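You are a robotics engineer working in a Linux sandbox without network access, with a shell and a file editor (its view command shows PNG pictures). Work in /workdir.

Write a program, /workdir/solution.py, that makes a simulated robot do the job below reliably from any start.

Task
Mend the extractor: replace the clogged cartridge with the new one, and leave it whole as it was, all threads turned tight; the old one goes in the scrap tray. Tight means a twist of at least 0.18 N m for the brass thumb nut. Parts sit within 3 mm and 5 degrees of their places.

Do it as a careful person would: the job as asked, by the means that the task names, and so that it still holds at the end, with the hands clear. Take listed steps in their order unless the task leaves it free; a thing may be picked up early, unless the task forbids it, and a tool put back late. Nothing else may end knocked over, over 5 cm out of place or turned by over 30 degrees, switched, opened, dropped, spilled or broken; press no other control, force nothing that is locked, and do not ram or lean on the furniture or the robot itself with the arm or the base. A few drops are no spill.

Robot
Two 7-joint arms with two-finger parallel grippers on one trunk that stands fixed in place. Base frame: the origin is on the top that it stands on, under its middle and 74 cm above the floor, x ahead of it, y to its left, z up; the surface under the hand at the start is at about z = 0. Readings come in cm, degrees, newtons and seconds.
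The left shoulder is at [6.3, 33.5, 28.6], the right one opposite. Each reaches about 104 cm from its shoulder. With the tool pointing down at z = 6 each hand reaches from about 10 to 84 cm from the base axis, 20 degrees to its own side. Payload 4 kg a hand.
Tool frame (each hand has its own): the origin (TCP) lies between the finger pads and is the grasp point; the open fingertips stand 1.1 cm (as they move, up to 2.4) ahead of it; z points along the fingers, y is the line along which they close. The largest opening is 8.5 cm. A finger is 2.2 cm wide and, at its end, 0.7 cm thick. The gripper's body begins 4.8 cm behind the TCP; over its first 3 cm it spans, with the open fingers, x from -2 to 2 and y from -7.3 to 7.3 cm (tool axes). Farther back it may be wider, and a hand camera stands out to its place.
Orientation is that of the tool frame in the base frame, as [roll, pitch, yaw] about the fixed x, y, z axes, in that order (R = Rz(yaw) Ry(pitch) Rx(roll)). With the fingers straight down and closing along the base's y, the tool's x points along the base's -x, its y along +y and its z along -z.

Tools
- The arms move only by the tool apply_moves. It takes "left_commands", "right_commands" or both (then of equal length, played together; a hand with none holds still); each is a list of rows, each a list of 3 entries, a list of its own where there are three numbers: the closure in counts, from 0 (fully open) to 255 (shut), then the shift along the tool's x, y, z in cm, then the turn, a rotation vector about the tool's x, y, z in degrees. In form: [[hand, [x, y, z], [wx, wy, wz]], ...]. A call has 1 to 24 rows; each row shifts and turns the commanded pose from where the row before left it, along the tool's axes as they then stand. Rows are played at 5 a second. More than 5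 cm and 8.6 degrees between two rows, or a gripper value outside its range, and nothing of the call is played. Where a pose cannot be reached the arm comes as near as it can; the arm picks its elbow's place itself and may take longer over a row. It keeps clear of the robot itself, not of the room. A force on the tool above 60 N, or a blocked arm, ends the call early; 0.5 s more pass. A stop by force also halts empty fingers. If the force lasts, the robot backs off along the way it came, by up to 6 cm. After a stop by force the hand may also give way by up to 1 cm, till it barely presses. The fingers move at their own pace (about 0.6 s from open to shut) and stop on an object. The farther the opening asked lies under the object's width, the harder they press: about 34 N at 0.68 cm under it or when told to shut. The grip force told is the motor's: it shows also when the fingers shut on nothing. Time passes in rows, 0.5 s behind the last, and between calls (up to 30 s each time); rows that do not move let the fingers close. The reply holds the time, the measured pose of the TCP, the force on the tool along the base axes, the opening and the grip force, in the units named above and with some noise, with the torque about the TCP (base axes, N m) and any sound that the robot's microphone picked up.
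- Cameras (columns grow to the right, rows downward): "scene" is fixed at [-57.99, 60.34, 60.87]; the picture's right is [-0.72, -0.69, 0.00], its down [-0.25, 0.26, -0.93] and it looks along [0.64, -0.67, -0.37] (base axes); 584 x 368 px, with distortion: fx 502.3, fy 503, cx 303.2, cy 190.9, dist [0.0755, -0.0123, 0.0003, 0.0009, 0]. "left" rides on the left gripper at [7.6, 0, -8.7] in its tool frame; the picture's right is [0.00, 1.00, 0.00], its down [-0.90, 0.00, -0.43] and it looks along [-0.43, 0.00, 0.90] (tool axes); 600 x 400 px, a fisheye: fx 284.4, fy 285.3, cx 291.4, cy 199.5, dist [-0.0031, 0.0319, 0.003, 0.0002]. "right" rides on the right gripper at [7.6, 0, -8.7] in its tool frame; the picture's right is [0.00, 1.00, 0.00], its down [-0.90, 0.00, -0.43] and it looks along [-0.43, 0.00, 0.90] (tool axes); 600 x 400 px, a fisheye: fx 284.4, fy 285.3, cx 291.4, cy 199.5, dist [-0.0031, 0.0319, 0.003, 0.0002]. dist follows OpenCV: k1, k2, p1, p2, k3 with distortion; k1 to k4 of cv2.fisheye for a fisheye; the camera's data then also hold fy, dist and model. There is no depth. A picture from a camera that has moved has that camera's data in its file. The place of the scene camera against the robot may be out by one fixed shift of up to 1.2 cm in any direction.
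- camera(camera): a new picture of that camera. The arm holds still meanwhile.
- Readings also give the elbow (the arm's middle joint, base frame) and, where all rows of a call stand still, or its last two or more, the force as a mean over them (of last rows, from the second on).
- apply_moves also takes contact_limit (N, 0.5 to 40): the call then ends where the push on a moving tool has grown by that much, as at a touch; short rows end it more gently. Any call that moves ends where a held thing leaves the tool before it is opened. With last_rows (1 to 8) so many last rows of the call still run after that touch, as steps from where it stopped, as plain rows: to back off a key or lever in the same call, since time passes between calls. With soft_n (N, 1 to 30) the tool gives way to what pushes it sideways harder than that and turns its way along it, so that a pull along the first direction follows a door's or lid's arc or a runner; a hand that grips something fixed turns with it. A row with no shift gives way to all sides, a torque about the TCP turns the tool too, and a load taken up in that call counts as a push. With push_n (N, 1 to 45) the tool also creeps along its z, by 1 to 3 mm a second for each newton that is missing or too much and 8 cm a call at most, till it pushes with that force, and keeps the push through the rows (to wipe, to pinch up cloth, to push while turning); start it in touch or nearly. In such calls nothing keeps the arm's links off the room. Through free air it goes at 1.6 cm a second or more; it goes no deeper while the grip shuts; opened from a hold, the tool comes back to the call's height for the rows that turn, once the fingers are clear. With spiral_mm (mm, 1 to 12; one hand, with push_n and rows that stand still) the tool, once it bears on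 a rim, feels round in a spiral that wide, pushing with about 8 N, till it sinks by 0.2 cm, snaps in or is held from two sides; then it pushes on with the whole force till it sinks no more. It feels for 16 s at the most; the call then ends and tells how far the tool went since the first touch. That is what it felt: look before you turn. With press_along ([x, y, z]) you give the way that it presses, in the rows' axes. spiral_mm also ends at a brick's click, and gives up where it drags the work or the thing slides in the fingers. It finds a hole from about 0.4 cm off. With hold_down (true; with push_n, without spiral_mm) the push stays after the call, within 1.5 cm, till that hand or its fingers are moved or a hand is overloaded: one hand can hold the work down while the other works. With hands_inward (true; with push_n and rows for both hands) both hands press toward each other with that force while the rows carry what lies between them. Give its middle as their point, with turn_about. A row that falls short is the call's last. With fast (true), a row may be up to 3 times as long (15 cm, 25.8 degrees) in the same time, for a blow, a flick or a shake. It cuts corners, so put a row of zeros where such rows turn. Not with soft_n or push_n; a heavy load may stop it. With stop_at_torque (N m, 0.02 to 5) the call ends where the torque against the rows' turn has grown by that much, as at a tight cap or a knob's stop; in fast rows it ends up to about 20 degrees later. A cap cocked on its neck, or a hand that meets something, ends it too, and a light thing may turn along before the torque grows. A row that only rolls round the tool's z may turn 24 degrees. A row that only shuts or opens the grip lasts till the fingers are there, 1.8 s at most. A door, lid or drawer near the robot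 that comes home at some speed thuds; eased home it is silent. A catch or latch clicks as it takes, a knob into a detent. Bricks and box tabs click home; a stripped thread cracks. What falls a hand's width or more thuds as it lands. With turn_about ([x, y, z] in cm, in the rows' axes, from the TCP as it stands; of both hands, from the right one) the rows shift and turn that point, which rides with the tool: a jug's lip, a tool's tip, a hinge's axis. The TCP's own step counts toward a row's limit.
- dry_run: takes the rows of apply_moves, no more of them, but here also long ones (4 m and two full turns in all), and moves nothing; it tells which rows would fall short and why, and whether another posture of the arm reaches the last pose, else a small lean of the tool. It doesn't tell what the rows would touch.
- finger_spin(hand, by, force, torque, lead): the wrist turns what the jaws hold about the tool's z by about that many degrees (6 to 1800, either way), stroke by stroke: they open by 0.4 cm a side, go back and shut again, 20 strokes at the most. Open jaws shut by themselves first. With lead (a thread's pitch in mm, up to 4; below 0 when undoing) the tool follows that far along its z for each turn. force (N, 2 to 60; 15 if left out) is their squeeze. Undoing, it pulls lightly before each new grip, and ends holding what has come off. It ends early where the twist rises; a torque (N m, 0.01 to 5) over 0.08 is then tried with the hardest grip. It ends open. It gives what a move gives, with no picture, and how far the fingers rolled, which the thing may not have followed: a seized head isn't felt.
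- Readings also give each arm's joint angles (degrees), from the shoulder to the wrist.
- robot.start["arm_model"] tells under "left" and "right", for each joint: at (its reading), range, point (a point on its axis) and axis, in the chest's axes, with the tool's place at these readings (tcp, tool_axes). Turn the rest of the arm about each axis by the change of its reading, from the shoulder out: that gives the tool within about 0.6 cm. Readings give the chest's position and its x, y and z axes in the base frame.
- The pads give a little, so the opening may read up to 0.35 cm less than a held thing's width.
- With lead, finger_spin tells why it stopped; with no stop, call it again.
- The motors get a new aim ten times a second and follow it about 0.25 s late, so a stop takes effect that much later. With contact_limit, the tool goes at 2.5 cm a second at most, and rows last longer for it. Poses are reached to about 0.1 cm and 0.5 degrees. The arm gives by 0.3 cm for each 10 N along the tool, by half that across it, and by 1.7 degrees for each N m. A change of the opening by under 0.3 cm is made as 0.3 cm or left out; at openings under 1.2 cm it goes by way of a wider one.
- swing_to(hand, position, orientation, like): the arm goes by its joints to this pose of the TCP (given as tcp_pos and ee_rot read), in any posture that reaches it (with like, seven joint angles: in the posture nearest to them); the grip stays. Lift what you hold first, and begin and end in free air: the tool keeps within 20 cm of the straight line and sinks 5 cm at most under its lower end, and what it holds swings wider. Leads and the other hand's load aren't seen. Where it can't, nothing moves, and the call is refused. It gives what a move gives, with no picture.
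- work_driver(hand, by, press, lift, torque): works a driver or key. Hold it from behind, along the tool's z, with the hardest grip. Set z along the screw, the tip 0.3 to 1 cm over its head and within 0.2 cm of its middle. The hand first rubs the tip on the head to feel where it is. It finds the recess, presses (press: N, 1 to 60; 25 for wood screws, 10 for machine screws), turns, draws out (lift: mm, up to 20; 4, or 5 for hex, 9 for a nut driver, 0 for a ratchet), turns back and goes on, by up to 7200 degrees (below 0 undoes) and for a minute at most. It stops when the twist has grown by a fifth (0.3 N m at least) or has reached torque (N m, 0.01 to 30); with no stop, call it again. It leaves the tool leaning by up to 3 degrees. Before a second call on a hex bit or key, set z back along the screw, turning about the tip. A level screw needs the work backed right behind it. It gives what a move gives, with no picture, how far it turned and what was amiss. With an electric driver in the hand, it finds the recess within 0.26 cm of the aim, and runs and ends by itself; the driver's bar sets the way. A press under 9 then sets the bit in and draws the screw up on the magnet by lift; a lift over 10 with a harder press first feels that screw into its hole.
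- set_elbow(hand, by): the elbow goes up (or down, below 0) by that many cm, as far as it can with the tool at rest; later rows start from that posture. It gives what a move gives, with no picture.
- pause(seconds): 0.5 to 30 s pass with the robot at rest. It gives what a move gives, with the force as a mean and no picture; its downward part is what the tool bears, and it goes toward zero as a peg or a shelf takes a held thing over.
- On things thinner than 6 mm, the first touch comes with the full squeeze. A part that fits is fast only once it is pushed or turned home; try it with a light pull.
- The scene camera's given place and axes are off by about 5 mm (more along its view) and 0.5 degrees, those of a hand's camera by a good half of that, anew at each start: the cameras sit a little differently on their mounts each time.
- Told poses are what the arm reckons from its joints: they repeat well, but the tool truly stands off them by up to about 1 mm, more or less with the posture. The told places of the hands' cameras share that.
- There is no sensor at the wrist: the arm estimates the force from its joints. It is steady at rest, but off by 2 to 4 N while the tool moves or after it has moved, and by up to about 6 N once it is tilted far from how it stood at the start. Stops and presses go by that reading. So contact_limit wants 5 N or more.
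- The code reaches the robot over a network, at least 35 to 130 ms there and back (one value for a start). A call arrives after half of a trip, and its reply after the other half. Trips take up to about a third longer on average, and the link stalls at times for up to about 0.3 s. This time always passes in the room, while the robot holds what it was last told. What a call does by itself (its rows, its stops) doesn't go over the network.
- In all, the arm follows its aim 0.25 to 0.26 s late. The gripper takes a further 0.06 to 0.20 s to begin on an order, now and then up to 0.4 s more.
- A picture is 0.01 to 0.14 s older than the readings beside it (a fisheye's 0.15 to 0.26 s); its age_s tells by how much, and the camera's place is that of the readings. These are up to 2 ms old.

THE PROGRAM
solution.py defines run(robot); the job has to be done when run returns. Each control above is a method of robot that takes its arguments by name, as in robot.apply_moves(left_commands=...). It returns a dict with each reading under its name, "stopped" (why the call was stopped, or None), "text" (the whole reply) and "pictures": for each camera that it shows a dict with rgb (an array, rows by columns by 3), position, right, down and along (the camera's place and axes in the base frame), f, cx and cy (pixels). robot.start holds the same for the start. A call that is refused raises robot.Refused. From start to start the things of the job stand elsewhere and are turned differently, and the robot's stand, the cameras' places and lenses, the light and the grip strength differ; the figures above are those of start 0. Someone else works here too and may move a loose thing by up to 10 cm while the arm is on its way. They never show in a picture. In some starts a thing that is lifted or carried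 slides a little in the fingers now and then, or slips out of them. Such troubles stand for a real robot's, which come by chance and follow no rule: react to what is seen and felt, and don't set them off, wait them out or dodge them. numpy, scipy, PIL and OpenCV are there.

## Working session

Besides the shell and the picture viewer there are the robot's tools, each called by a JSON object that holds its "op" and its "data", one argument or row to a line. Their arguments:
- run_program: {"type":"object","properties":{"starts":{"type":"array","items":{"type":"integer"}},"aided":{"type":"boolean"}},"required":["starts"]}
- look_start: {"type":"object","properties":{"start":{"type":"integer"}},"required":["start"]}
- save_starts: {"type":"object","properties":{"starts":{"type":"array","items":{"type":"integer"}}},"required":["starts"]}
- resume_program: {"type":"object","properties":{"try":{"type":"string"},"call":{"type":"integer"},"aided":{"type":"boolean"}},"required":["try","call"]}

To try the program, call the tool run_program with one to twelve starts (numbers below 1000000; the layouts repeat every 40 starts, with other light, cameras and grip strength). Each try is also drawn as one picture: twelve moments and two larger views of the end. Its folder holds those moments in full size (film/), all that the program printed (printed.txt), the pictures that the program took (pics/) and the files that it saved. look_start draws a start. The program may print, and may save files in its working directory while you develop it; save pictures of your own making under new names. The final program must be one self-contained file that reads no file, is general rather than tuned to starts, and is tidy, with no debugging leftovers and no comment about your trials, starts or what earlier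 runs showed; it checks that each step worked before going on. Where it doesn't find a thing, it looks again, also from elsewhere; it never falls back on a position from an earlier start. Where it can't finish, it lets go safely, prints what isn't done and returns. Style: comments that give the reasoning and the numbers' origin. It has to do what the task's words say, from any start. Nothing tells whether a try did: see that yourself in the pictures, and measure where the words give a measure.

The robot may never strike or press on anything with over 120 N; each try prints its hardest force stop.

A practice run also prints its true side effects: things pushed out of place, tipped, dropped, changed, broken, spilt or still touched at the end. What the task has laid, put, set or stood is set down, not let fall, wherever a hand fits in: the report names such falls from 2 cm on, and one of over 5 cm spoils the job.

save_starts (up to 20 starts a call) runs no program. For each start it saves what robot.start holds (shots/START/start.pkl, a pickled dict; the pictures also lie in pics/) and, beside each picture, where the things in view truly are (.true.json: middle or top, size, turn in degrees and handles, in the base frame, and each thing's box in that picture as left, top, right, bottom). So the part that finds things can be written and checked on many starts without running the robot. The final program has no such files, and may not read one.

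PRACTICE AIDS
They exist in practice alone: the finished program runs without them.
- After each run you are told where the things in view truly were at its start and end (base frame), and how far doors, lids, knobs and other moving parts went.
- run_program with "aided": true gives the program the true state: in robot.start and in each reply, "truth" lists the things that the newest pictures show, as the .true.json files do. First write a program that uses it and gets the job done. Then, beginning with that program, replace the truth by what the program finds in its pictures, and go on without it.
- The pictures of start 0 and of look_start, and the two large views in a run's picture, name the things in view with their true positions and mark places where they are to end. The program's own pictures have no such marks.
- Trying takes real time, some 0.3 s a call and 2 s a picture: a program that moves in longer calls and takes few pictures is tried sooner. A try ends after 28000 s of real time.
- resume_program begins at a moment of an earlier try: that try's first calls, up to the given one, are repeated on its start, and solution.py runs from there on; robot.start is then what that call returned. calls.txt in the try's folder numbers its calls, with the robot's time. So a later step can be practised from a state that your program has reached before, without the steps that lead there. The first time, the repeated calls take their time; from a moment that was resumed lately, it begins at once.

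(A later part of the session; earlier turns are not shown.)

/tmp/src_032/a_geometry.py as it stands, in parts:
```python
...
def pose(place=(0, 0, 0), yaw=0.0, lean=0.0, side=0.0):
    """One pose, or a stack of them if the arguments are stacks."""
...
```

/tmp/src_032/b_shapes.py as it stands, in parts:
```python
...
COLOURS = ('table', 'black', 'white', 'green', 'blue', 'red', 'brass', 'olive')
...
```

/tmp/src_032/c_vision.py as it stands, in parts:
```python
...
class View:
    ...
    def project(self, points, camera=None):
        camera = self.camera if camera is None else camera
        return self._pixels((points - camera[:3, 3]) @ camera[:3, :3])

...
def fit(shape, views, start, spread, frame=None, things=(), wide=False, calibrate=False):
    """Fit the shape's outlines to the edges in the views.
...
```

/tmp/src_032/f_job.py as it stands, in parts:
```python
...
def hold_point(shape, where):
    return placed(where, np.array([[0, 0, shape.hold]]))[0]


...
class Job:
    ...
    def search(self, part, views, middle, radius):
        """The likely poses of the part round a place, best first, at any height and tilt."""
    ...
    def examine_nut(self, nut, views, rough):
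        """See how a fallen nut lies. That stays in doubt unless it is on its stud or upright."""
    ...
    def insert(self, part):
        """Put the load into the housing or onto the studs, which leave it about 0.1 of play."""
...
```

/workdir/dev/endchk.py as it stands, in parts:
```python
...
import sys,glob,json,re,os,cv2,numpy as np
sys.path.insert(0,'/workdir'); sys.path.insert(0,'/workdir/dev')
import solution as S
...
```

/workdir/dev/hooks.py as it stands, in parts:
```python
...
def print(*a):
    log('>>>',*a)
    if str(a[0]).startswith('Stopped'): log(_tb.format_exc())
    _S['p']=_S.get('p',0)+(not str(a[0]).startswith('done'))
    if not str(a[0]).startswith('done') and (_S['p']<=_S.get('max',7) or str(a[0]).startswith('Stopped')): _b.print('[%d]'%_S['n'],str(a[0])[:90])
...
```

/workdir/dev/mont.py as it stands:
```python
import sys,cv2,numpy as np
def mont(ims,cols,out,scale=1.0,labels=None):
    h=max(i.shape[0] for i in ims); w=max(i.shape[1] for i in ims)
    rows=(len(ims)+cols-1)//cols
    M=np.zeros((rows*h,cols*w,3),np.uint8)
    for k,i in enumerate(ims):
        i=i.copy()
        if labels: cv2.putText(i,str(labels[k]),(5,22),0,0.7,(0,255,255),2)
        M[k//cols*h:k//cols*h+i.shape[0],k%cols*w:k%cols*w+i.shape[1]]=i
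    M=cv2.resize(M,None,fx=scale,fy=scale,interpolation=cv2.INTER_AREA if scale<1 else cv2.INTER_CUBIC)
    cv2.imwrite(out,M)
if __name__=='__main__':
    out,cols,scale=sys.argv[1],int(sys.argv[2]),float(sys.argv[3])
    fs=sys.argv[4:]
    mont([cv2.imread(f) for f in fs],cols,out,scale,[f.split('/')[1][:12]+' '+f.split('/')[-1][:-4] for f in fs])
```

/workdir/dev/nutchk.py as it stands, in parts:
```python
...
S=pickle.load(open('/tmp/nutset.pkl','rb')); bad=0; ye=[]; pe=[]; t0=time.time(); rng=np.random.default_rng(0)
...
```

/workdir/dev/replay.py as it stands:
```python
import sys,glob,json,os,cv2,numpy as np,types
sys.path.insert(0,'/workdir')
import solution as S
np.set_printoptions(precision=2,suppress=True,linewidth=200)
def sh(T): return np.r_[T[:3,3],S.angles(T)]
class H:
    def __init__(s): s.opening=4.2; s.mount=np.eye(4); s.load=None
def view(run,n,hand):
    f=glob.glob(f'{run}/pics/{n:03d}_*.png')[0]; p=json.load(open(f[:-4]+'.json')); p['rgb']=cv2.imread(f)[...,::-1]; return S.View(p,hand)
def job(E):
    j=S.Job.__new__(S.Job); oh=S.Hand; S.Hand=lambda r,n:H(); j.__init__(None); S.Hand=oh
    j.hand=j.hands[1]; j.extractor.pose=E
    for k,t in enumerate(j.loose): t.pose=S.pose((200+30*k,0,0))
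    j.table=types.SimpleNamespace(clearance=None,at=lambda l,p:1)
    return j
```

{"op": "run_program", "data": {
  "starts": [40035,41037,42038,43039,44028,45036,46021,47000,48001,49002,50004,51005],
  "aided": false
}}

```text
start 40035: the program ran to its end; ended at 1674 s after 1002 calls; force stops 0; side effects: none; picture: runs/033_start40035/film.png
truly, at the start (base frame, cm): new cartridge middle [21.8, 32.8, 1.5], turned -100.0 degrees; blue prefilter middle [25.0, 5.0, 4.5], turned -90.0 degrees; black grille middle [25.0, 5.0, 6.9], turned -90.0 degrees; brass thumb nut middle [25.0, 14.2, 7.0], turned -90.0 degrees; brass thumb nut middle [25.0, -4.2, 7.0], turned -90.0 degrees; scrap tray top [29.3, -38.2, 0.4], turned -81.0 degrees; leaflet middle [48.0, 3.0, 13.3], turned -89.0 degrees; red paint jar middle [45.0, 41.0, 5.1], turned -74.0 degrees; blue paint jar middle [63.0, -26.0, 5.1], turned -106.0 degrees; orange paint jar middle [63.0, 38.0, 5.1], turned -110.0 degrees; scrap tray middle [29.3, -38.2, 1.5], turned -81.0 degrees
truly, at the end (base frame, cm): blue prefilter middle [25.0, 5.0, 4.5], turned -90.0 degrees; black grille middle [25.0, 5.0, 6.9], turned -90.0 degrees; brass thumb nut middle [25.0, 14.2, 6.9], turned -78.0 degrees; brass thumb nut middle [25.0, -4.2, 6.9], turned -174.0 degrees; clogged cartridge middle [29.4, -38.2, 1.9], turned -166.0 degrees; scrap tray top [29.3, -38.2, 0.4], turned -81.0 degrees; red paint jar middle [45.0, 41.0, 5.1], turned -74.0 degrees; scrap tray middle [29.3, -38.2, 1.5], turned -81.0 degrees; green paint jar middle [33.0, -55.0, 5.1], turned -79.0 degrees; yellow paint jar middle [18.0, -57.0, 5.1], turned -85.0 degrees; dried pour middle [54.0, -47.0, 0.9], turned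 -93.0 degrees; leaflet middle [48.0, 3.0, 13.3], turned -89.0 degrees; orange paint jar middle [63.0, 38.0, 5.1], turned -110.0 degrees; blue paint jar middle [63.0, -26.0, 5.1], turned -106.0 degrees; purple paint jar middle [35.0, 66.0, 5.1], turned -100.0 degrees
done: find the things
done: put the first nut on the table
done: put the second nut on the table
done: put the grille on the table
done: put the prefilter on the table
done: put the old cartridge in the scrap tray
done: put the new cartridge in its place
done: put the prefilter in its place
done: put the grille in its place
the first nut bears a twist of 0.38 N m
done: put the first nut in its place
the second nut bears a twist of 0.37 N m
done: put the second nut in its place
done: see that the old cartridge is still in the tray

start 41037: the program ran to its end; ended at 1589 s after 945 calls; force stops 0; side effects: none; picture: runs/033_start41037/film.png
truly, at the start (base frame, cm): new cartridge middle [38.0, 43.1, 1.5], turned 16.0 degrees; blue prefilter middle [35.0, 20.0, 4.5], turned -90.0 degrees; black grille middle [35.0, 20.0, 6.9], turned -90.0 degrees; brass thumb nut middle [35.0, 29.2, 7.0], turned -90.0 degrees; brass thumb nut middle [35.0, 10.8, 7.0], turned -90.0 degrees; scrap tray top [17.2, -14.3, 0.4], turned -72.0 degrees; red paint jar middle [55.0, 56.0, 5.1], turned -74.0 degrees; leaflet middle [65.2, 20.4, 13.3], turned -86.0 degrees; scrap tray middle [17.2, -14.3, 1.5], turned -72.0 degrees; purple paint jar middle [45.0, 81.0, 5.1], turned -100.0 degrees; blue paint jar middle [29.0, 82.0, 5.1], turned -102.0 degrees
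truly, at the end (base frame, cm): blue prefilter middle [35.0, 20.0, 4.5], turned -90.0 degrees; black grille middle [35.0, 20.0, 6.9], turned -90.0 degrees; brass thumb nut middle [35.0, 29.2, 6.9], turned -92.0 degrees; brass thumb nut middle [35.0, 10.8, 6.9], turned -102.0 degrees; clogged cartridge middle [17.2, -14.5, 1.9], turned -141.0 degrees; scrap tray top [17.2, -14.3, 0.4], turned -72.0 degrees; yellow paint jar middle [28.0, -42.0, 5.1], turned -85.0 degrees; green paint jar middle [43.0, -40.0, 5.1], turned -79.0 degrees; leaflet middle [65.2, 20.4, 13.3], turned -86.0 degrees; scrap tray middle [17.2, -14.3, 1.5], turned -72.0 degrees; red paint jar middle [55.0, 56.0, 5.1], turned -74.0 degrees
done: find the things
done: put the first nut on the table
done: put the second nut on the table
done: put the grille on the table
done: put the prefilter on the table
done: put the old cartridge in the scrap tray
done: put the new cartridge in its place
done: put the prefilter in its place
done: put the grille in its place
the first nut bears a twist of 0.64 N m
done: put the first nut in its place
the second nut bears a twist of 0.61 N m
done: put the second nut in its place
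done: see that the old cartridge is still in the tray

start 42038: the program ran to its end; ended at 1590 s after 951 calls; force stops 0; side effects: none; picture: runs/033_start42038/film.png
truly, at the start (base frame, cm): new cartridge middle [16.6, 8.1, 1.5], turned 29.0 degrees; blue prefilter middle [20.0, -15.0, 4.5], turned -90.0 degrees; black grille middle [20.0, -15.0, 6.9], turned -90.0 degrees; brass thumb nut middle [20.0, -5.8, 7.0], turned -90.0 degrees; brass thumb nut middle [20.0, -24.2, 7.0], turned -90.0 degrees; scrap tray top [24.5, -43.4, 0.4], turned -93.0 degrees; blue paint jar middle [58.0, -46.0, 5.1], turned -106.0 degrees; leaflet middle [49.6, -16.8, 13.3], turned -91.0 degrees; dried pour middle [49.0, -67.0, 0.9], turned -93.0 degrees; scrap tray middle [24.5, -43.4, 1.5], turned -93.0 degrees; green paint jar middle [28.0, -75.0, 5.1], turned -79.0 degrees; orange paint jar middle [58.0, 18.0, 5.1], turned -110.0 degrees; red paint jar middle [40.0, 21.0, 5.1], turned -74.0 degrees; yellow paint jar middle [13.0, -77.0, 5.1], turned -85.0 degrees
truly, at the end (base frame, cm): blue prefilter middle [20.0, -15.0, 4.5], turned -90.0 degrees; black grille middle [20.0, -15.0, 6.9], turned -90.0 degrees; brass thumb nut middle [20.0, -5.8, 6.9], turned -122.0 degrees; brass thumb nut middle [20.0, -24.2, 6.9], turned -69.0 degrees; clogged cartridge middle [24.5, -43.4, 1.9], turned -172.0 degrees; scrap tray top [24.5, -43.4, 0.4], turned -93.0 degrees; purple paint jar middle [30.0, 46.0, 5.1], turned -100.0 degrees; red paint jar middle [40.0, 21.0, 5.1], turned -74.0 degrees; leaflet middle [49.6, -16.8, 13.3], turned -91.0 degrees; scrap tray middle [24.5, -43.4, 1.5], turned -93.0 degrees; blue paint jar middle [14.0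, 47.0, 5.1], turned -102.0 degrees; dried pour middle [53.0, 40.0, 0.9], turned -95.0 degrees; blue paint jar middle [58.0, -46.0, 5.1], turned -106.0 degrees; orange paint jar middle [58.0, 18.0, 5.1], turned -110.0 degrees
done: find the things
done: put the first nut on the table
done: put the second nut on the table
done: put the grille on the table
done: put the prefilter on the table
done: put the old cartridge in the scrap tray
done: put the new cartridge in its place
done: put the prefilter in its place
done: put the grille in its place
the first nut bears a twist of 0.64 N m
done: put the first nut in its place
the second nut bears a twist of 0.49 N m
done: put the second nut in its place
done: see that the old cartridge is still in the tray

start 43039: the program ran to its end; ended at 1611 s after 960 calls; force stops 0; side effects: none; picture: runs/033_start43039/film.png
truly, at the start (base frame, cm): new cartridge middle [19.4, -8.3, 1.5], turned -56.0 degrees; blue prefilter middle [30.0, -25.0, 4.5], turned -90.0 degrees; black grille middle [30.0, -25.0, 6.9], turned -90.0 degrees; brass thumb nut middle [30.0, -15.8, 7.0], turned -90.0 degrees; brass thumb nut middle [30.0, -34.2, 7.0], turned -90.0 degrees; scrap tray top [16.2, -63.0, 0.4], turned -103.0 degrees; red paint jar middle [50.0, 11.0, 5.1], turned -74.0 degrees; leaflet middle [55.4, -22.6, 13.3], turned -81.0 degrees; orange paint jar middle [68.0, 8.0, 5.1], turned -110.0 degrees; scrap tray middle [16.2, -63.0, 1.5], turned -103.0 degrees; blue paint jar middle [68.0, -56.0, 5.1], turned -106.0 degrees
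truly, at the end (base frame, cm): new cartridge middle [30.0, -25.1, 1.9], turned -51.0 degrees; blue prefilter middle [30.0, -25.0, 4.5], turned -91.0 degrees; black grille middle [30.0, -25.0, 6.9], turned -90.0 degrees; brass thumb nut middle [30.0, -15.8, 6.9], turned -157.0 degrees; brass thumb nut middle [30.0, -34.2, 6.9], turned -109.0 degrees; clogged cartridge middle [16.3, -63.1, 1.9], turned -180.0 degrees; scrap tray top [16.2, -63.0, 0.4], turned -103.0 degrees; blue paint jar middle [24.0, 37.0, 5.1], turned -102.0 degrees; purple paint jar middle [40.0, 36.0, 5.1], turned -100.0 degrees; leaflet middle [55.4, -22.6, 13.3], turned -81.0 degrees; red paint jar middle [50.0, 11.0, 5.1], turned -74.0 degrees
done: find the things
done: put the first nut on the table
done: put the second nut on the table
done: put the grille on the table
done: put the prefilter on the table
done: put the old cartridge in the scrap tray
done: put the new cartridge in its place
done: put the prefilter in its place
done: put the grille in its place
the first nut bears a twist of 0.42 N m
done: put the first nut in its place
the second nut bears a twist of 0.36 N m
done: put the second nut in its place
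done: see that the old cartridge is still in the tray

start 44028: the program ran to its end; ended at 1619 s after 945 calls; force stops 0; side effects: none; picture: runs/033_start44028/film.png
truly, at the start (base frame, cm): new cartridge middle [17.2, 56.5, 1.5], turned 83.0 degrees; blue prefilter middle [25.0, 25.0, 4.5], turned -90.0 degrees; black grille middle [25.0, 25.0, 6.9], turned -90.0 degrees; brass thumb nut middle [25.0, 34.2, 7.0], turned -90.0 degrees; brass thumb nut middle [25.0, 15.8, 7.0], turned -90.0 degrees; scrap tray top [18.9, -15.4, 0.4], turned -122.0 degrees; red paint jar middle [45.0, 61.0, 5.1], turned -74.0 degrees; leaflet middle [54.9, 26.5, 13.3], turned -108.0 degrees; orange paint jar middle [63.0, 58.0, 5.1], turned -110.0 degrees; blue paint jar middle [63.0, -6.0, 5.1], turned -106.0 degrees; dried pour middle [58.0, 80.0, 0.9], turned -95.0 degrees; purple paint jar middle [35.0, 86.0, 5.1], turned -100.0 degrees; scrap tray middle [18.9, -15.4, 1.5], turned -122.0 degrees
truly, at the end (base frame, cm): blue prefilter middle [25.0, 25.0, 4.5], turned -90.0 degrees; black grille middle [25.0, 25.0, 6.9], turned -90.0 degrees; brass thumb nut middle [25.0, 34.2, 6.9], turned -78.0 degrees; brass thumb nut middle [25.0, 15.8, 6.9], turned -113.0 degrees; clogged cartridge middle [18.9, -15.2, 1.9], turned -108.0 degrees; scrap tray top [18.9, -15.4, 0.4], turned -122.0 degrees; green paint jar middle [33.0, -35.0, 5.1], turned -79.0 degrees; yellow paint jar middle [18.0, -37.0, 5.1], turned -85.0 degrees; leaflet middle [54.9, 26.5, 13.3], turned -108.0 degrees; red paint jar middle [45.0, 61.0, 5.1], turned -74.0 degrees; dried pour middle [54.0, -27.0, 0.9], turned -93.0 degrees; scrap tray middle [18.9, -15.4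, 1.5], turned -122.0 degrees
done: find the things
done: put the first nut on the table
done: put the second nut on the table
done: put the grille on the table
done: put the prefilter on the table
done: put the old cartridge in the scrap tray
done: put the new cartridge in its place
done: put the prefilter in its place
done: put the grille in its place
the first nut bears a twist of 0.44 N m
done: put the first nut in its place
the second nut bears a twist of 0.42 N m
done: put the second nut in its place
done: see that the old cartridge is still in the tray

start 45036: the program ran to its end; ended at 1598 s after 1009 calls; force stops 0; side effects: none; picture: runs/033_start45036/film.png
truly, at the start (base frame, cm): new cartridge middle [18.7, -7.4, 1.5], turned 101.0 degrees; blue prefilter middle [30.0, -25.0, 4.5], turned -90.0 degrees; black grille middle [30.0, -25.0, 6.9], turned -90.0 degrees; brass thumb nut middle [30.0, -15.8, 7.0], turned -90.0 degrees; brass thumb nut middle [30.0, -34.2, 7.0], turned -90.0 degrees; scrap tray top [17.6, -57.1, 0.4], turned -64.0 degrees; green paint jar middle [38.0, -85.0, 5.1], turned -79.0 degrees; red paint jar middle [50.0, 11.0, 5.1], turned -74.0 degrees; dried pour middle [59.0, -77.0, 0.9], turned -93.0 degrees; blue paint jar middle [68.0, -56.0, 5.1], turned -106.0 degrees; leaflet middle [51.7, -24.8, 13.3], turned -84.0 degrees; scrap tray middle [17.6, -57.1, 1.5], turned -64.0 degrees; yellow paint jar middle [23.0, -87.0, 5.1], turned -85.0 degrees; orange paint jar middle [68.0, 8.0, 5.1], turned -110.0 degrees
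truly, at the end (base frame, cm): new cartridge middle [30.0, -25.1, 1.9], turned 54.0 degrees; blue prefilter middle [30.0, -25.1, 4.5], turned -90.0 degrees; black grille middle [30.1, -25.1, 6.9], turned -90.0 degrees; brass thumb nut middle [30.0, -15.8, 6.9], turned -161.0 degrees; brass thumb nut middle [30.0, -34.2, 6.9], turned -170.0 degrees; clogged cartridge middle [17.6, -57.2, 1.9], turned -173.0 degrees; scrap tray top [17.6, -57.1, 0.4], turned -64.0 degrees; purple paint jar middle [40.0, 36.0, 5.1], turned -100.0 degrees; blue paint jar middle [24.0, 37.0, 5.1], turned -102.0 degrees; leaflet middle [51.7, -24.8, 13.3], turned -84.0 degrees; red paint jar middle [50.0, 11.0, 5.1], turned -74.0 degrees; scrap tray middle [17.6, -57.1, 1.5], turned -64.0 degrees
done: find the things
done: put the first nut on the table
done: put the second nut on the table
done: put the grille on the table
done: put the prefilter on the table
done: put the old cartridge in the scrap tray
the new cartridge is no longer where it was
searching for the new cartridge
done: put the new cartridge in its place
done: put the prefilter in its place
done: put the grille in its place
the first nut bears a twist of 0.39 N m
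done: put the first nut in its place
the second nut bears a twist of 0.39 N m
done: put the second nut in its place
done: see that the old cartridge is still in the tray

start 46021: the program ran to its end; ended at 1589 s after 962 calls; force stops 0; side effects: none; picture: runs/033_start46021/film.png
truly, at the start (base frame, cm): new cartridge middle [23.3, 48.7, 1.5], turned -67.0 degrees; blue prefilter middle [30.0, 25.0, 4.5], turned -90.0 degrees; black grille middle [30.0, 25.0, 6.9], turned -90.0 degrees; brass thumb nut middle [30.0, 34.2, 7.0], turned -90.0 degrees; brass thumb nut middle [30.0, 15.8, 7.0], turned -90.0 degrees; scrap tray top [14.7, -12.0, 0.4], turned -88.0 degrees; red paint jar middle [50.0, 61.0, 5.1], turned -74.0 degrees; orange paint jar middle [68.0, 58.0, 5.1], turned -110.0 degrees; leaflet middle [60.2, 27.1, 13.3], turned -95.0 degrees; purple paint jar middle [40.0, 86.0, 5.1], turned -100.0 degrees; dried pour middle [63.0, 80.0, 0.9], turned -95.0 degrees; scrap tray middle [14.7, -12.0, 1.5], turned -88.0 degrees; blue paint jar middle [68.0, -6.0, 5.1], turned -106.0 degrees
truly, at the end (base frame, cm): blue prefilter middle [30.0, 25.0, 4.5], turned -90.0 degrees; black grille middle [30.0, 25.0, 6.9], turned -90.0 degrees; brass thumb nut middle [30.0, 34.2, 6.9], turned -90.0 degrees; brass thumb nut middle [30.0, 15.8, 6.9], turned -11.0 degrees; clogged cartridge middle [14.6, -12.1, 1.9], turned -151.0 degrees; scrap tray top [14.7, -12.0, 0.4], turned -88.0 degrees; green paint jar middle [38.0, -35.0, 5.1], turned -79.0 degrees; yellow paint jar middle [23.0, -37.0, 5.1], turned -85.0 degrees; leaflet middle [60.2, 27.1, 13.3], turned -95.0 degrees; dried pour middle [59.0, -27.0, 0.9], turned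 -93.0 degrees; scrap tray middle [14.7, -12.0, 1.5], turned -88.0 degrees; red paint jar middle [50.0, 61.0, 5.1], turned -74.0 degrees
done: find the things
done: put the first nut on the table
done: put the second nut on the table
done: put the grille on the table
done: put the prefilter on the table
done: put the old cartridge in the scrap tray
the fingers missed the new cartridge
searching for the new cartridge
done: put the new cartridge in its place
done: put the prefilter in its place
done: put the grille in its place
the first nut bears a twist of 0.40 N m
done: put the first nut in its place
the second nut bears a twist of 0.44 N m
done: put the second nut in its place
done: see that the old cartridge is still in the tray

start 47000: the program ran to its end; ended at 1617 s after 1007 calls; force stops 0; side effects: none; picture: runs/033_start47000/film.png
truly, at the start (base frame, cm): new cartridge middle [7.0, -15.8, 1.5], turned 147.0 degrees; blue prefilter middle [30.0, -25.0, 4.5], turned -90.0 degrees; black grille middle [30.0, -25.0, 6.9], turned -90.0 degrees; brass thumb nut middle [30.0, -15.8, 7.0], turned -90.0 degrees; brass thumb nut middle [30.0, -34.2, 7.0], turned -90.0 degrees; scrap tray top [25.4, -60.1, 0.4], turned -51.0 degrees; red paint jar middle [50.0, 11.0, 5.1], turned -74.0 degrees; orange paint jar middle [68.0, 8.0, 5.1], turned -110.0 degrees; leaflet middle [63.6, -26.8, 13.3], turned -94.0 degrees; blue paint jar middle [68.0, -56.0, 5.1], turned -106.0 degrees; scrap tray middle [25.4, -60.1, 1.5], turned -51.0 degrees; dried pour middle [59.0, -77.0, 0.9], turned -93.0 degrees; green paint jar middle [38.0, -85.0, 5.1], turned -79.0 degrees
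truly, at the end (base frame, cm): new cartridge middle [30.0, -25.0, 1.9], turned 134.0 degrees; blue prefilter middle [30.0, -25.0, 4.5], turned -90.0 degrees; black grille middle [30.0, -25.1, 6.9], turned -90.0 degrees; brass thumb nut middle [30.0, -15.8, 6.9], turned 168.0 degrees; brass thumb nut middle [30.0, -34.2, 6.9], turned -143.0 degrees; clogged cartridge middle [25.4, -60.2, 1.9], turned -163.0 degrees; scrap tray top [25.4, -60.1, 0.4], turned -51.0 degrees; purple paint jar middle [40.0, 36.0, 5.1], turned -100.0 degrees; blue paint jar middle [24.0, 37.0, 5.1], turned -102.0 degrees; red paint jar middle [50.0, 11.0, 5.1], turned -74.0 degrees; leaflet middle [63.6, -26.8, 13.3], turned -94.0 degrees; scrap tray middle [25.4, -60.1, 1.5], turned -51.0 degrees
done: find the things
done: put the first nut on the table
done: put the second nut on the table
done: put the grille on the table
done: put the prefilter on the table
done: put the old cartridge in the scrap tray
the new cartridge slipped out of the fingers
searching for the new cartridge
done: put the new cartridge in its place
done: put the prefilter in its place
done: put the grille in its place
the first nut bears a twist of 0.60 N m
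done: put the first nut in its place
the second nut slipped out of the fingers
searching for the second nut
the second nut bears a twist of 0.51 N m
done: put the second nut in its place
done: see that the old cartridge is still in the tray

start 48001: the program ran to its end; ended at 2123 s after 1344 calls; force stops 0; side effects: none; picture: runs/033_start48001/film.png
truly, at the start (base frame, cm): new cartridge middle [16.7, 9.8, 1.5], turned -30.0 degrees; blue prefilter middle [35.0, -30.0, 4.5], turned -90.0 degrees; black grille middle [35.0, -30.0, 6.9], turned -90.0 degrees; brass thumb nut middle [35.0, -20.8, 7.0], turned -90.0 degrees; brass thumb nut middle [35.0, -39.2, 7.0], turned -90.0 degrees; scrap tray top [22.3, -59.7, 0.4], turned -60.0 degrees; red paint jar middle [55.0, 6.0, 5.1], turned -74.0 degrees; leaflet middle [57.0, -29.7, 13.3], turned -90.0 degrees; scrap tray middle [22.3, -59.7, 1.5], turned -60.0 degrees; orange paint jar middle [73.0, 3.0, 5.1], turned -110.0 degrees; blue paint jar middle [73.0, -61.0, 5.1], turned -106.0 degrees
truly, at the end (base frame, cm): blue prefilter middle [35.0, -30.1, 4.5], turned -90.0 degrees; black grille middle [35.0, -30.0, 6.9], turned -90.0 degrees; brass thumb nut middle [35.0, -20.8, 6.9], turned 18.0 degrees; brass thumb nut middle [35.0, -39.2, 6.9], turned 105.0 degrees; clogged cartridge middle [22.3, -59.8, 1.9], turned -154.0 degrees; scrap tray top [22.3, -59.7, 0.4], turned -60.0 degrees; blue paint jar middle [29.0, 32.0, 5.1], turned -102.0 degrees; leaflet middle [57.0, -29.7, 13.3], turned -90.0 degrees; purple paint jar middle [45.0, 31.0, 5.1], turned -100.0 degrees; scrap tray middle [22.3, -59.7, 1.5], turned -60.0 degrees
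done: find the things
the first nut slipped out of the fingers
searching for the first nut
searching for the first nut
done: put the first nut on the table
done: put the second nut on the table
done: put the grille on the table
done: put the prefilter on the table
done: put the old cartridge in the scrap tray
done: put the new cartridge in its place
done: put the prefilter in its place
done: put the grille in its place
the first nut bears a twist of 0.41 N m
done: put the first nut in its place
the second nut won't go into its place
searching for the second nut
searching for the second nut
searching for the second nut
searching for the second nut
searching for the second nut
searching for the second nut
the second nut bears a twist of 0.46 N m
done: put the second nut in its place
done: see that the old cartridge is still in the tray

start 49002: the program ran to its end; ended at 1648 s after 1010 calls; force stops 0; side effects: none; picture: runs/033_start49002/film.png
truly, at the start (base frame, cm): new cartridge middle [16.7, 0.1, 1.5], turned 100.0 degrees; blue prefilter middle [30.0, -25.0, 4.5], turned -90.0 degrees; black grille middle [30.0, -25.0, 6.9], turned -90.0 degrees; brass thumb nut middle [30.0, -15.8, 7.0], turned -90.0 degrees; brass thumb nut middle [30.0, -34.2, 7.0], turned -90.0 degrees; scrap tray top [27.8, -65.9, 0.4], turned -64.0 degrees; leaflet middle [50.5, -19.7, 13.3], turned -93.0 degrees; scrap tray middle [27.8, -65.9, 1.5], turned -64.0 degrees; blue paint jar middle [68.0, -56.0, 5.1], turned -106.0 degrees; red paint jar middle [50.0, 11.0, 5.1], turned -74.0 degrees; orange paint jar middle [68.0, 8.0, 5.1], turned -110.0 degrees; green paint jar middle [38.0, -85.0, 5.1], turned -79.0 degrees; dried pour middle [59.0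, -77.0, 0.9], turned -93.0 degrees
truly, at the end (base frame, cm): blue prefilter middle [30.0, -25.1, 4.5], turned -91.0 degrees; black grille middle [30.0, -25.0, 6.9], turned -90.0 degrees; brass thumb nut middle [30.0, -15.8, 6.9], turned -162.0 degrees; brass thumb nut middle [30.0, -34.2, 6.9], turned -169.0 degrees; clogged cartridge middle [27.8, -66.0, 1.9], turned -165.0 degrees; scrap tray top [27.8, -65.9, 0.4], turned -64.0 degrees; blue paint jar middle [24.0, 37.0, 5.1], turned -102.0 degrees; purple paint jar middle [40.0, 36.0, 5.1], turned -100.0 degrees; leaflet middle [50.5, -19.7, 13.3], turned -93.0 degrees
done: find the things
done: put the first nut on the table
done: put the second nut on the table
done: put the grille on the table
done: put the prefilter on the table
the old cartridge slipped out of the fingers
searching for the old cartridge
done: put the old cartridge in the scrap tray
done: put the new cartridge in its place
the fingers missed the prefilter
searching for the prefilter
done: put the prefilter in its place
done: put the grille in its place
the first nut bears a twist of 0.45 N m
done: put the first nut in its place
the second nut bears a twist of 0.40 N m
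done: put the second nut in its place
done: see that the old cartridge is still in the tray

start 50004: the program ran to its end; ended at 1652 s after 994 calls; force stops 0; side effects: none; picture: runs/033_start50004/film.png
truly, at the start (base frame, cm): new cartridge middle [28.6, 51.6, 1.5], turned -150.0 degrees; blue prefilter middle [30.0, 15.0, 4.5], turned -90.0 degrees; black grille middle [30.0, 15.0, 6.9], turned -90.0 degrees; brass thumb nut middle [30.0, 24.2, 7.0], turned -90.0 degrees; brass thumb nut middle [30.0, 5.8, 7.0], turned -90.0 degrees; scrap tray top [27.0, -20.9, 0.4], turned -100.0 degrees; red paint jar middle [50.0, 51.0, 5.1], turned -74.0 degrees; purple paint jar middle [40.0, 76.0, 5.1], turned -100.0 degrees; dried pour middle [63.0, 70.0, 0.9], turned -95.0 degrees; orange paint jar middle [68.0, 48.0, 5.1], turned -110.0 degrees; blue paint jar middle [24.0, 77.0, 5.1], turned -102.0 degrees; leaflet middle [52.3, 13.7, 13.3], turned -88.0 degrees; scrap tray middle [27.0, -20.9, 1.5], turned -100.0 degrees
truly, at the end (base frame, cm): blue prefilter middle [30.0, 15.0, 4.5], turned -91.0 degrees; black grille middle [30.1, 15.0, 6.9], turned -90.0 degrees; brass thumb nut middle [30.0, 24.2, 6.9], turned -167.0 degrees; brass thumb nut middle [30.0, 5.8, 6.9], turned -174.0 degrees; clogged cartridge middle [26.9, -21.0, 1.9], turned -122.0 degrees; scrap tray top [27.0, -20.9, 0.4], turned -100.0 degrees; yellow paint jar middle [23.0, -47.0, 5.1], turned -85.0 degrees; green paint jar middle [38.0, -45.0, 5.1], turned -79.0 degrees; leaflet middle [52.3, 13.7, 13.3], turned -88.0 degrees; red paint jar middle [50.0, 51.0, 5.1], turned -74.0 degrees; scrap tray middle [27.0, -20.9, 1.5], turned -100.0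 degrees
done: find the things
done: put the first nut on the table
done: put the second nut on the table
done: put the grille on the table
done: put the prefilter on the table
done: put the old cartridge in the scrap tray
done: put the new cartridge in its place
the prefilter is no longer where it was
searching for the prefilter
done: put the prefilter in its place
done: put the grille in its place
the first nut bears a twist of 0.43 N m
done: put the first nut in its place
the second nut bears a twist of 0.44 N m
done: put the second nut in its place
done: see that the old cartridge is still in the tray

start 51005: the program ran to its end; ended at 1655 s after 996 calls; force stops 0; side effects: none; picture: runs/033_start51005/film.png
truly, at the start (base frame, cm): new cartridge middle [24.3, 57.7, 1.5], turned -120.0 degrees; blue prefilter middle [35.0, 20.0, 4.5], turned -90.0 degrees; black grille middle [35.0, 20.0, 6.9], turned -90.0 degrees; brass thumb nut middle [35.0, 29.2, 7.0], turned -90.0 degrees; brass thumb nut middle [35.0, 10.8, 7.0], turned -90.0 degrees; scrap tray top [22.0, -21.5, 0.4], turned -85.0 degrees; leaflet middle [55.3, 16.4, 13.3], turned -94.0 degrees; red paint jar middle [55.0, 56.0, 5.1], turned -74.0 degrees; blue paint jar middle [29.0, 82.0, 5.1], turned -102.0 degrees; purple paint jar middle [45.0, 81.0, 5.1], turned -100.0 degrees; scrap tray middle [22.0, -21.5, 1.5], turned -85.0 degrees
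truly, at the end (base frame, cm): blue prefilter middle [35.0, 20.0, 4.5], turned -89.0 degrees; black grille middle [35.1, 20.0, 6.9], turned -90.0 degrees; brass thumb nut middle [35.0, 29.2, 6.9], turned -127.0 degrees; brass thumb nut middle [35.0, 10.8, 6.9], turned -10.0 degrees; clogged cartridge middle [22.2, -21.5, 1.9], turned -140.0 degrees; scrap tray top [22.0, -21.5, 0.4], turned -85.0 degrees; yellow paint jar middle [28.0, -42.0, 5.1], turned -85.0 degrees; green paint jar middle [43.0, -40.0, 5.1], turned -79.0 degrees; leaflet middle [55.3, 16.4, 13.3], turned -94.0 degrees; scrap tray middle [22.0, -21.5, 1.5], turned -85.0 degrees; red paint jar middle [55.0, 56.0, 5.1], turned -74.0 degrees
done: find the things
done: put the first nut on the table
done: put the second nut on the table
done: put the grille on the table
done: put the prefilter on the table
done: put the old cartridge in the scrap tray
done: put the new cartridge in its place
the prefilter is no longer where it was
searching for the prefilter
done: put the prefilter in its place
done: put the grille in its place
the first nut bears a twist of 0.38 N m
done: put the first nut in its place
the second nut bears a twist of 0.38 N m
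done: put the second nut in its place
done: see that the old cartridge is still in the tray
```

```bash
cd /workdir && ls runs/033_start48001/pics/*.png | xargs -n1 basename | sed 's/.png//' | sort -n | awk -F_ '($1>190&&$1<300)||$1>850' | tr '\n' ' '; sed -n '1,3p' runs/033_start48001/calls.txt
```

```text
201_right 206_right 210_right 215_right 219_right 224_right 228_right 241_right 249_right 258_right 263_right 267_right 271_right 275_right 280_right 284_right 288_right 851_right 856_right 867_right 876_right 883_right 893_right 904_right 908_right 912_right 916_right 920_right 924_right 935_left 939_left 943_left 948_left 952_left 960_left 969_left 980_left 985_left 989_left 993_left 997_left 1001_left 1008_right 1018_right 1025_right 1034_right 1038_right 1043_right 1047_right 1051_right 1055_right 1060_right 1067_right 1075_right 1086_right 1091_right 1095_right 1099_right 1103_right 1107_right 1111_right 1118_right 1125_right 1135_right 1140_right 1145_right 1149_right 1153_right 1157_right 1161_right 1169_right 1178_right 1189_right 1193_right 1197_right 1202_right 1206_right 1210_right 1214_right 1226_right 1232_right 1396_right 1400_right 1404_right 1409_right 1413_right 1 0.8 s apply_moves
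2 4.1 s apply_moves
3 7.3 s apply_moves
```

```bash
cd /workdir && python3 - <<'EOF'
import sys,glob,cv2; sys.path.insert(0,'dev')
from mont import mont
ns=[851,856,867,876,883,893,904,912,924,960,969,993,1008,1018,1025,1051,1060,1067,1075,1103,1111,1118,1125,1157,1169,1178,1189,1206,1214,1226]
ims=[cv2.imread(glob.glob(f'runs/033_start48001/pics/{n}_*.png')[0])[90:330,170:410] for n in ns]
mont(ims,6,'/tmp/m.png',0.9,ns)
EOF
```

```text
(no output)
```

View /tmp/m.png

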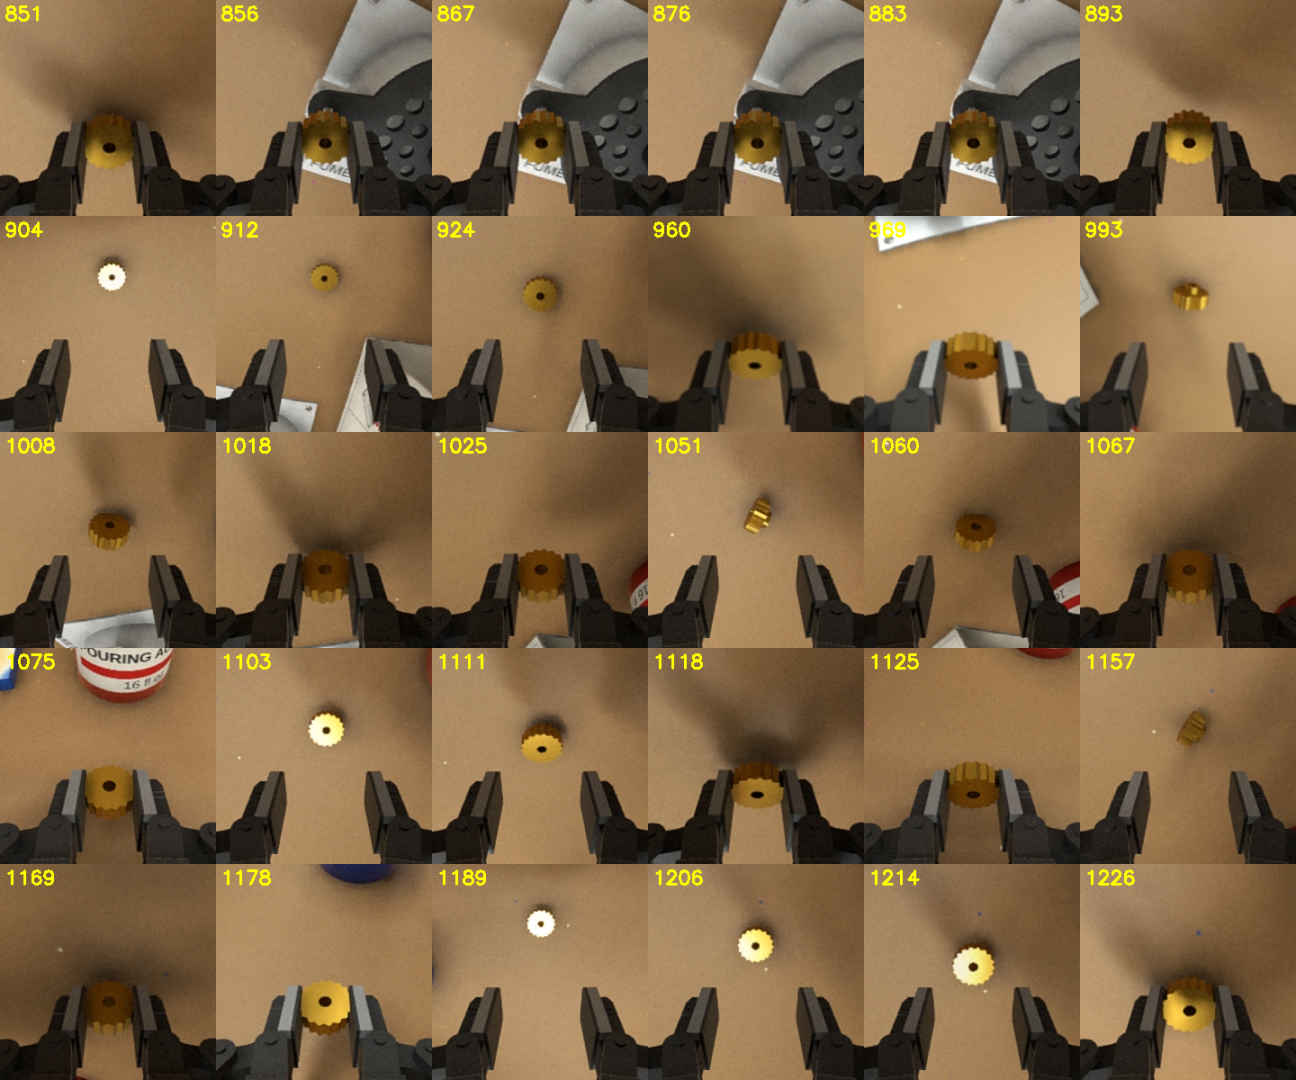

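```bash
cd /workdir && cat > /tmp/r7.py <<'EOF'
import sys; sys.path.insert(0,'/workdir/dev')
from replay import *
from mont import mont
run='runs/033_start48001'; j=job(S.pose((35,-30,0),-90)); h=j.hand
ns=sorted(int(os.path.basename(f).split('_')[0]) for f in glob.glob(run+'/pics/*_right.png'))
cal=[n for n in ns if 33<n<60][:4]; print(cal)
E,q=S.fit(S.WHOLE_EXTRACTOR,[view(run,n,h) for n in cal],j.extractor.pose,(1,1,0,0,0,3),wide=True,calibrate=True,things=[(S.HOUSING,j.extractor.pose)]); print(sh(E),q,sh(h.mount)); j.extractor.pose=E
p=j.nuts[1]; ims=[]
mn=S.optimize.minimize; F=[]
def spy(*a,**k): r=mn(*a,**k); F.append(r.fun); return r
S.optimize.minimize=spy
for B in ((916,920,924),(1099,1103,1107),(1202,1206,1210)):
    V=[view(run,n,h) for n in B]; c=V[1].camera; d=c[:3,:3]@np.array([0,-0.03,1]); mid=c[:3,3]+d*(1-c[2,3])/d[2]
    P=j.search(p,V,mid,6); print('rough',sh(P[0])); F.clear(); j.examine_nut(p,V,P[0]); print(sh(p.pose),p.sure,'upright',F[0],'head',F[1],'other',min(F[2:]))
    for v in V:
        x,y=v.project(S.hold_point(S.NUT,p.pose)).astype(int); b=((v.votes[S.COLOURS.index('brass')]+1)*127).astype(np.uint8)
        for im in (v.rgb[...,::-1].astype(np.uint8),np.dstack([b]*3)): ims.append(cv2.resize(im[y-40:y+40,x-40:x+40],None,fx=2.5,fy=2.5,interpolation=cv2.INTER_CUBIC))
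mont(ims,6,'/tmp/m.png')
EOF
python3 /tmp/r7.py; cat dev/nutchk.py | head -30; ls dev/nut*; sed -n 1,12p dev/nutset.py
```

```text
[37, 42, 47, 52]
[ 34.86 -30.06   0.   -89.82   0.     0.  ] 0.977859778597786 [ 0.01  0.19 -0.26  0.03  0.05 -0.23]
rough [41.16 -2.3  -0.41 -0.01  1.35 -0.51]
[  41.61   -1.33    1.25 -119.37   90.      0.  ] False upright -1007.312386458359 head -1054.4976581016433 other -1133.6254894930403
rough [ 42.13   9.47  -0.3  -86.     0.99  -0.  ]
[  41.94    9.21    1.5  -167.96    0.   -180.  ] False upright -2441.29045120918 head -2450.258585468349 other -2283.757533953336
rough [  34.38   14.96    0.19 -168.      0.14    0.21]
[34.36 14.92  0.    9.39  0.    0.  ] True upright -2027.284199565005 head -1966.6521928094826 other -1928.630638866907
exec(open('dev/vt.py').read())
S=pickle.load(open('/tmp/nutset.pkl','rb')); bad=0; ye=[]; pe=[]; t0=time.time(); rng=np.random.default_rng(0)
for s in S[int(sys.argv[1])::int(sys.argv[2])]:
    vs=[LV(r) for r in s['recs']]; c=s['centre']; rec=s['recs'][0]; h=c+rng.normal(size=3)*.3+(0,0,.3)
    vs=[v for v in vs if not v.hidden(h[None],hid(rec,s['name']))[0]] or vs
    on=0 if (c[2]<1.1 or (s["tilt"]==90 and c[2]<1.4)) else 0.4 if c[2]<1.8 else None
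    T=fit_nut(vs,h,on); e=np.linalg.norm(placed(T,np.array([[0,0,.75]]))[0]-c); pe.append(e)
    if abs(tilt(T)-s['tilt'])>5 or e>.35: bad+=1; print(s['run'],s['n'],c,s['tilt'],round(tilt(T)),'err %.2f'%e,len(vs),on)
print(len(pe),bad,np.median(pe),time.time()-t0)
dev/nutchk.py
dev/nutcls.py
dev/nutset.py
exec(open('dev/vt.py').read())
import re
S=[]
for run in sorted(glob.glob('runs/02[3-9]_start*')+glob.glob('runs/03*_start*')):
    L=looks(run); ns=list(L); last=[]; ex=False; seen=[]
    for l in open(run+'/log.txt'):
        m=re.match(r'\s+(\d+) LOOK',l)
        if m: last.append(int(m.group(1)))
        if l.startswith('# examine_nut'): ex=True
        if l.startswith('   = locate') and ex:
            ex=False; tr=re.search(r'TRUE \[(.*?)\] y(\S+) t(\d+)',l)
            if not tr: continue/tmp/r7.py:14: UserWarning: Gimbal lock detected. Setting third angle to zero since it is not possible to uniquely determine all angles.
  P=j.search(p,V,mid,6); print('rough',sh(P[0])); F.clear(); j.examine_nut(p,V,P[0]); print(sh(p.pose),p.sure,'upright',F[0],'head',F[1],'other',min(F[2:]))
```

View /tmp/m.png

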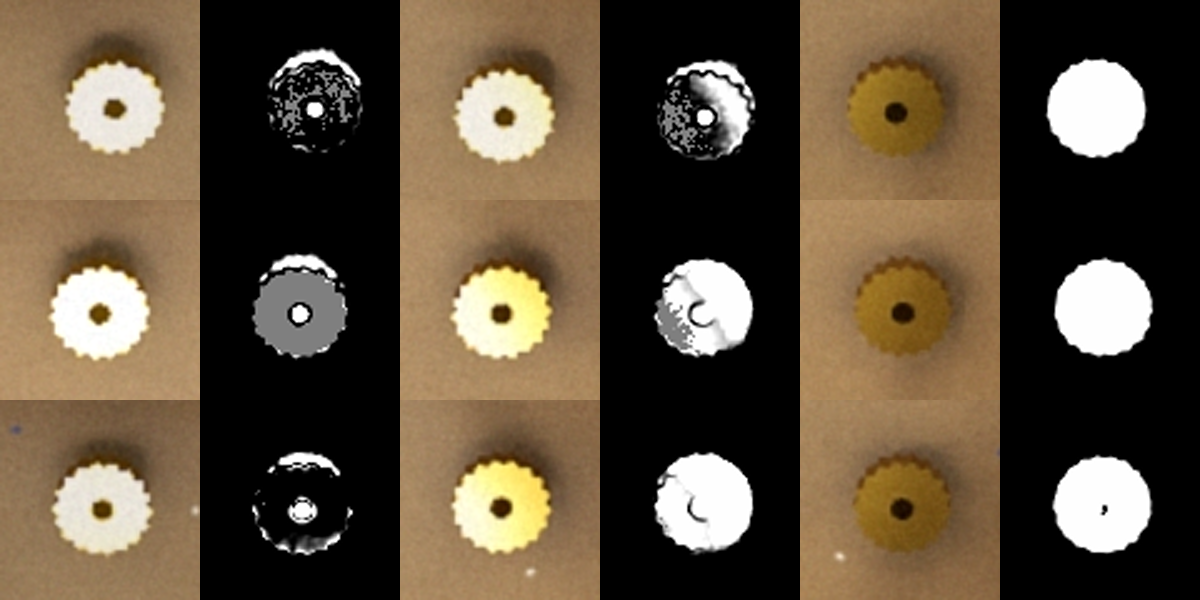

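```bash
cd /workdir && cmp solution.py /tmp/solution_clean_032.py && echo same && python3 dev/endchk.py /tmp/end.png runs/033_start* && ls runs | tail -15
```

```text
same
032_start35
032_start7
032_start8
033_start40035
033_start41037
033_start42038
033_start43039
033_start44028
033_start45036
033_start46021
033_start47000
033_start48001
033_start49002
033_start50004
033_start51005
```

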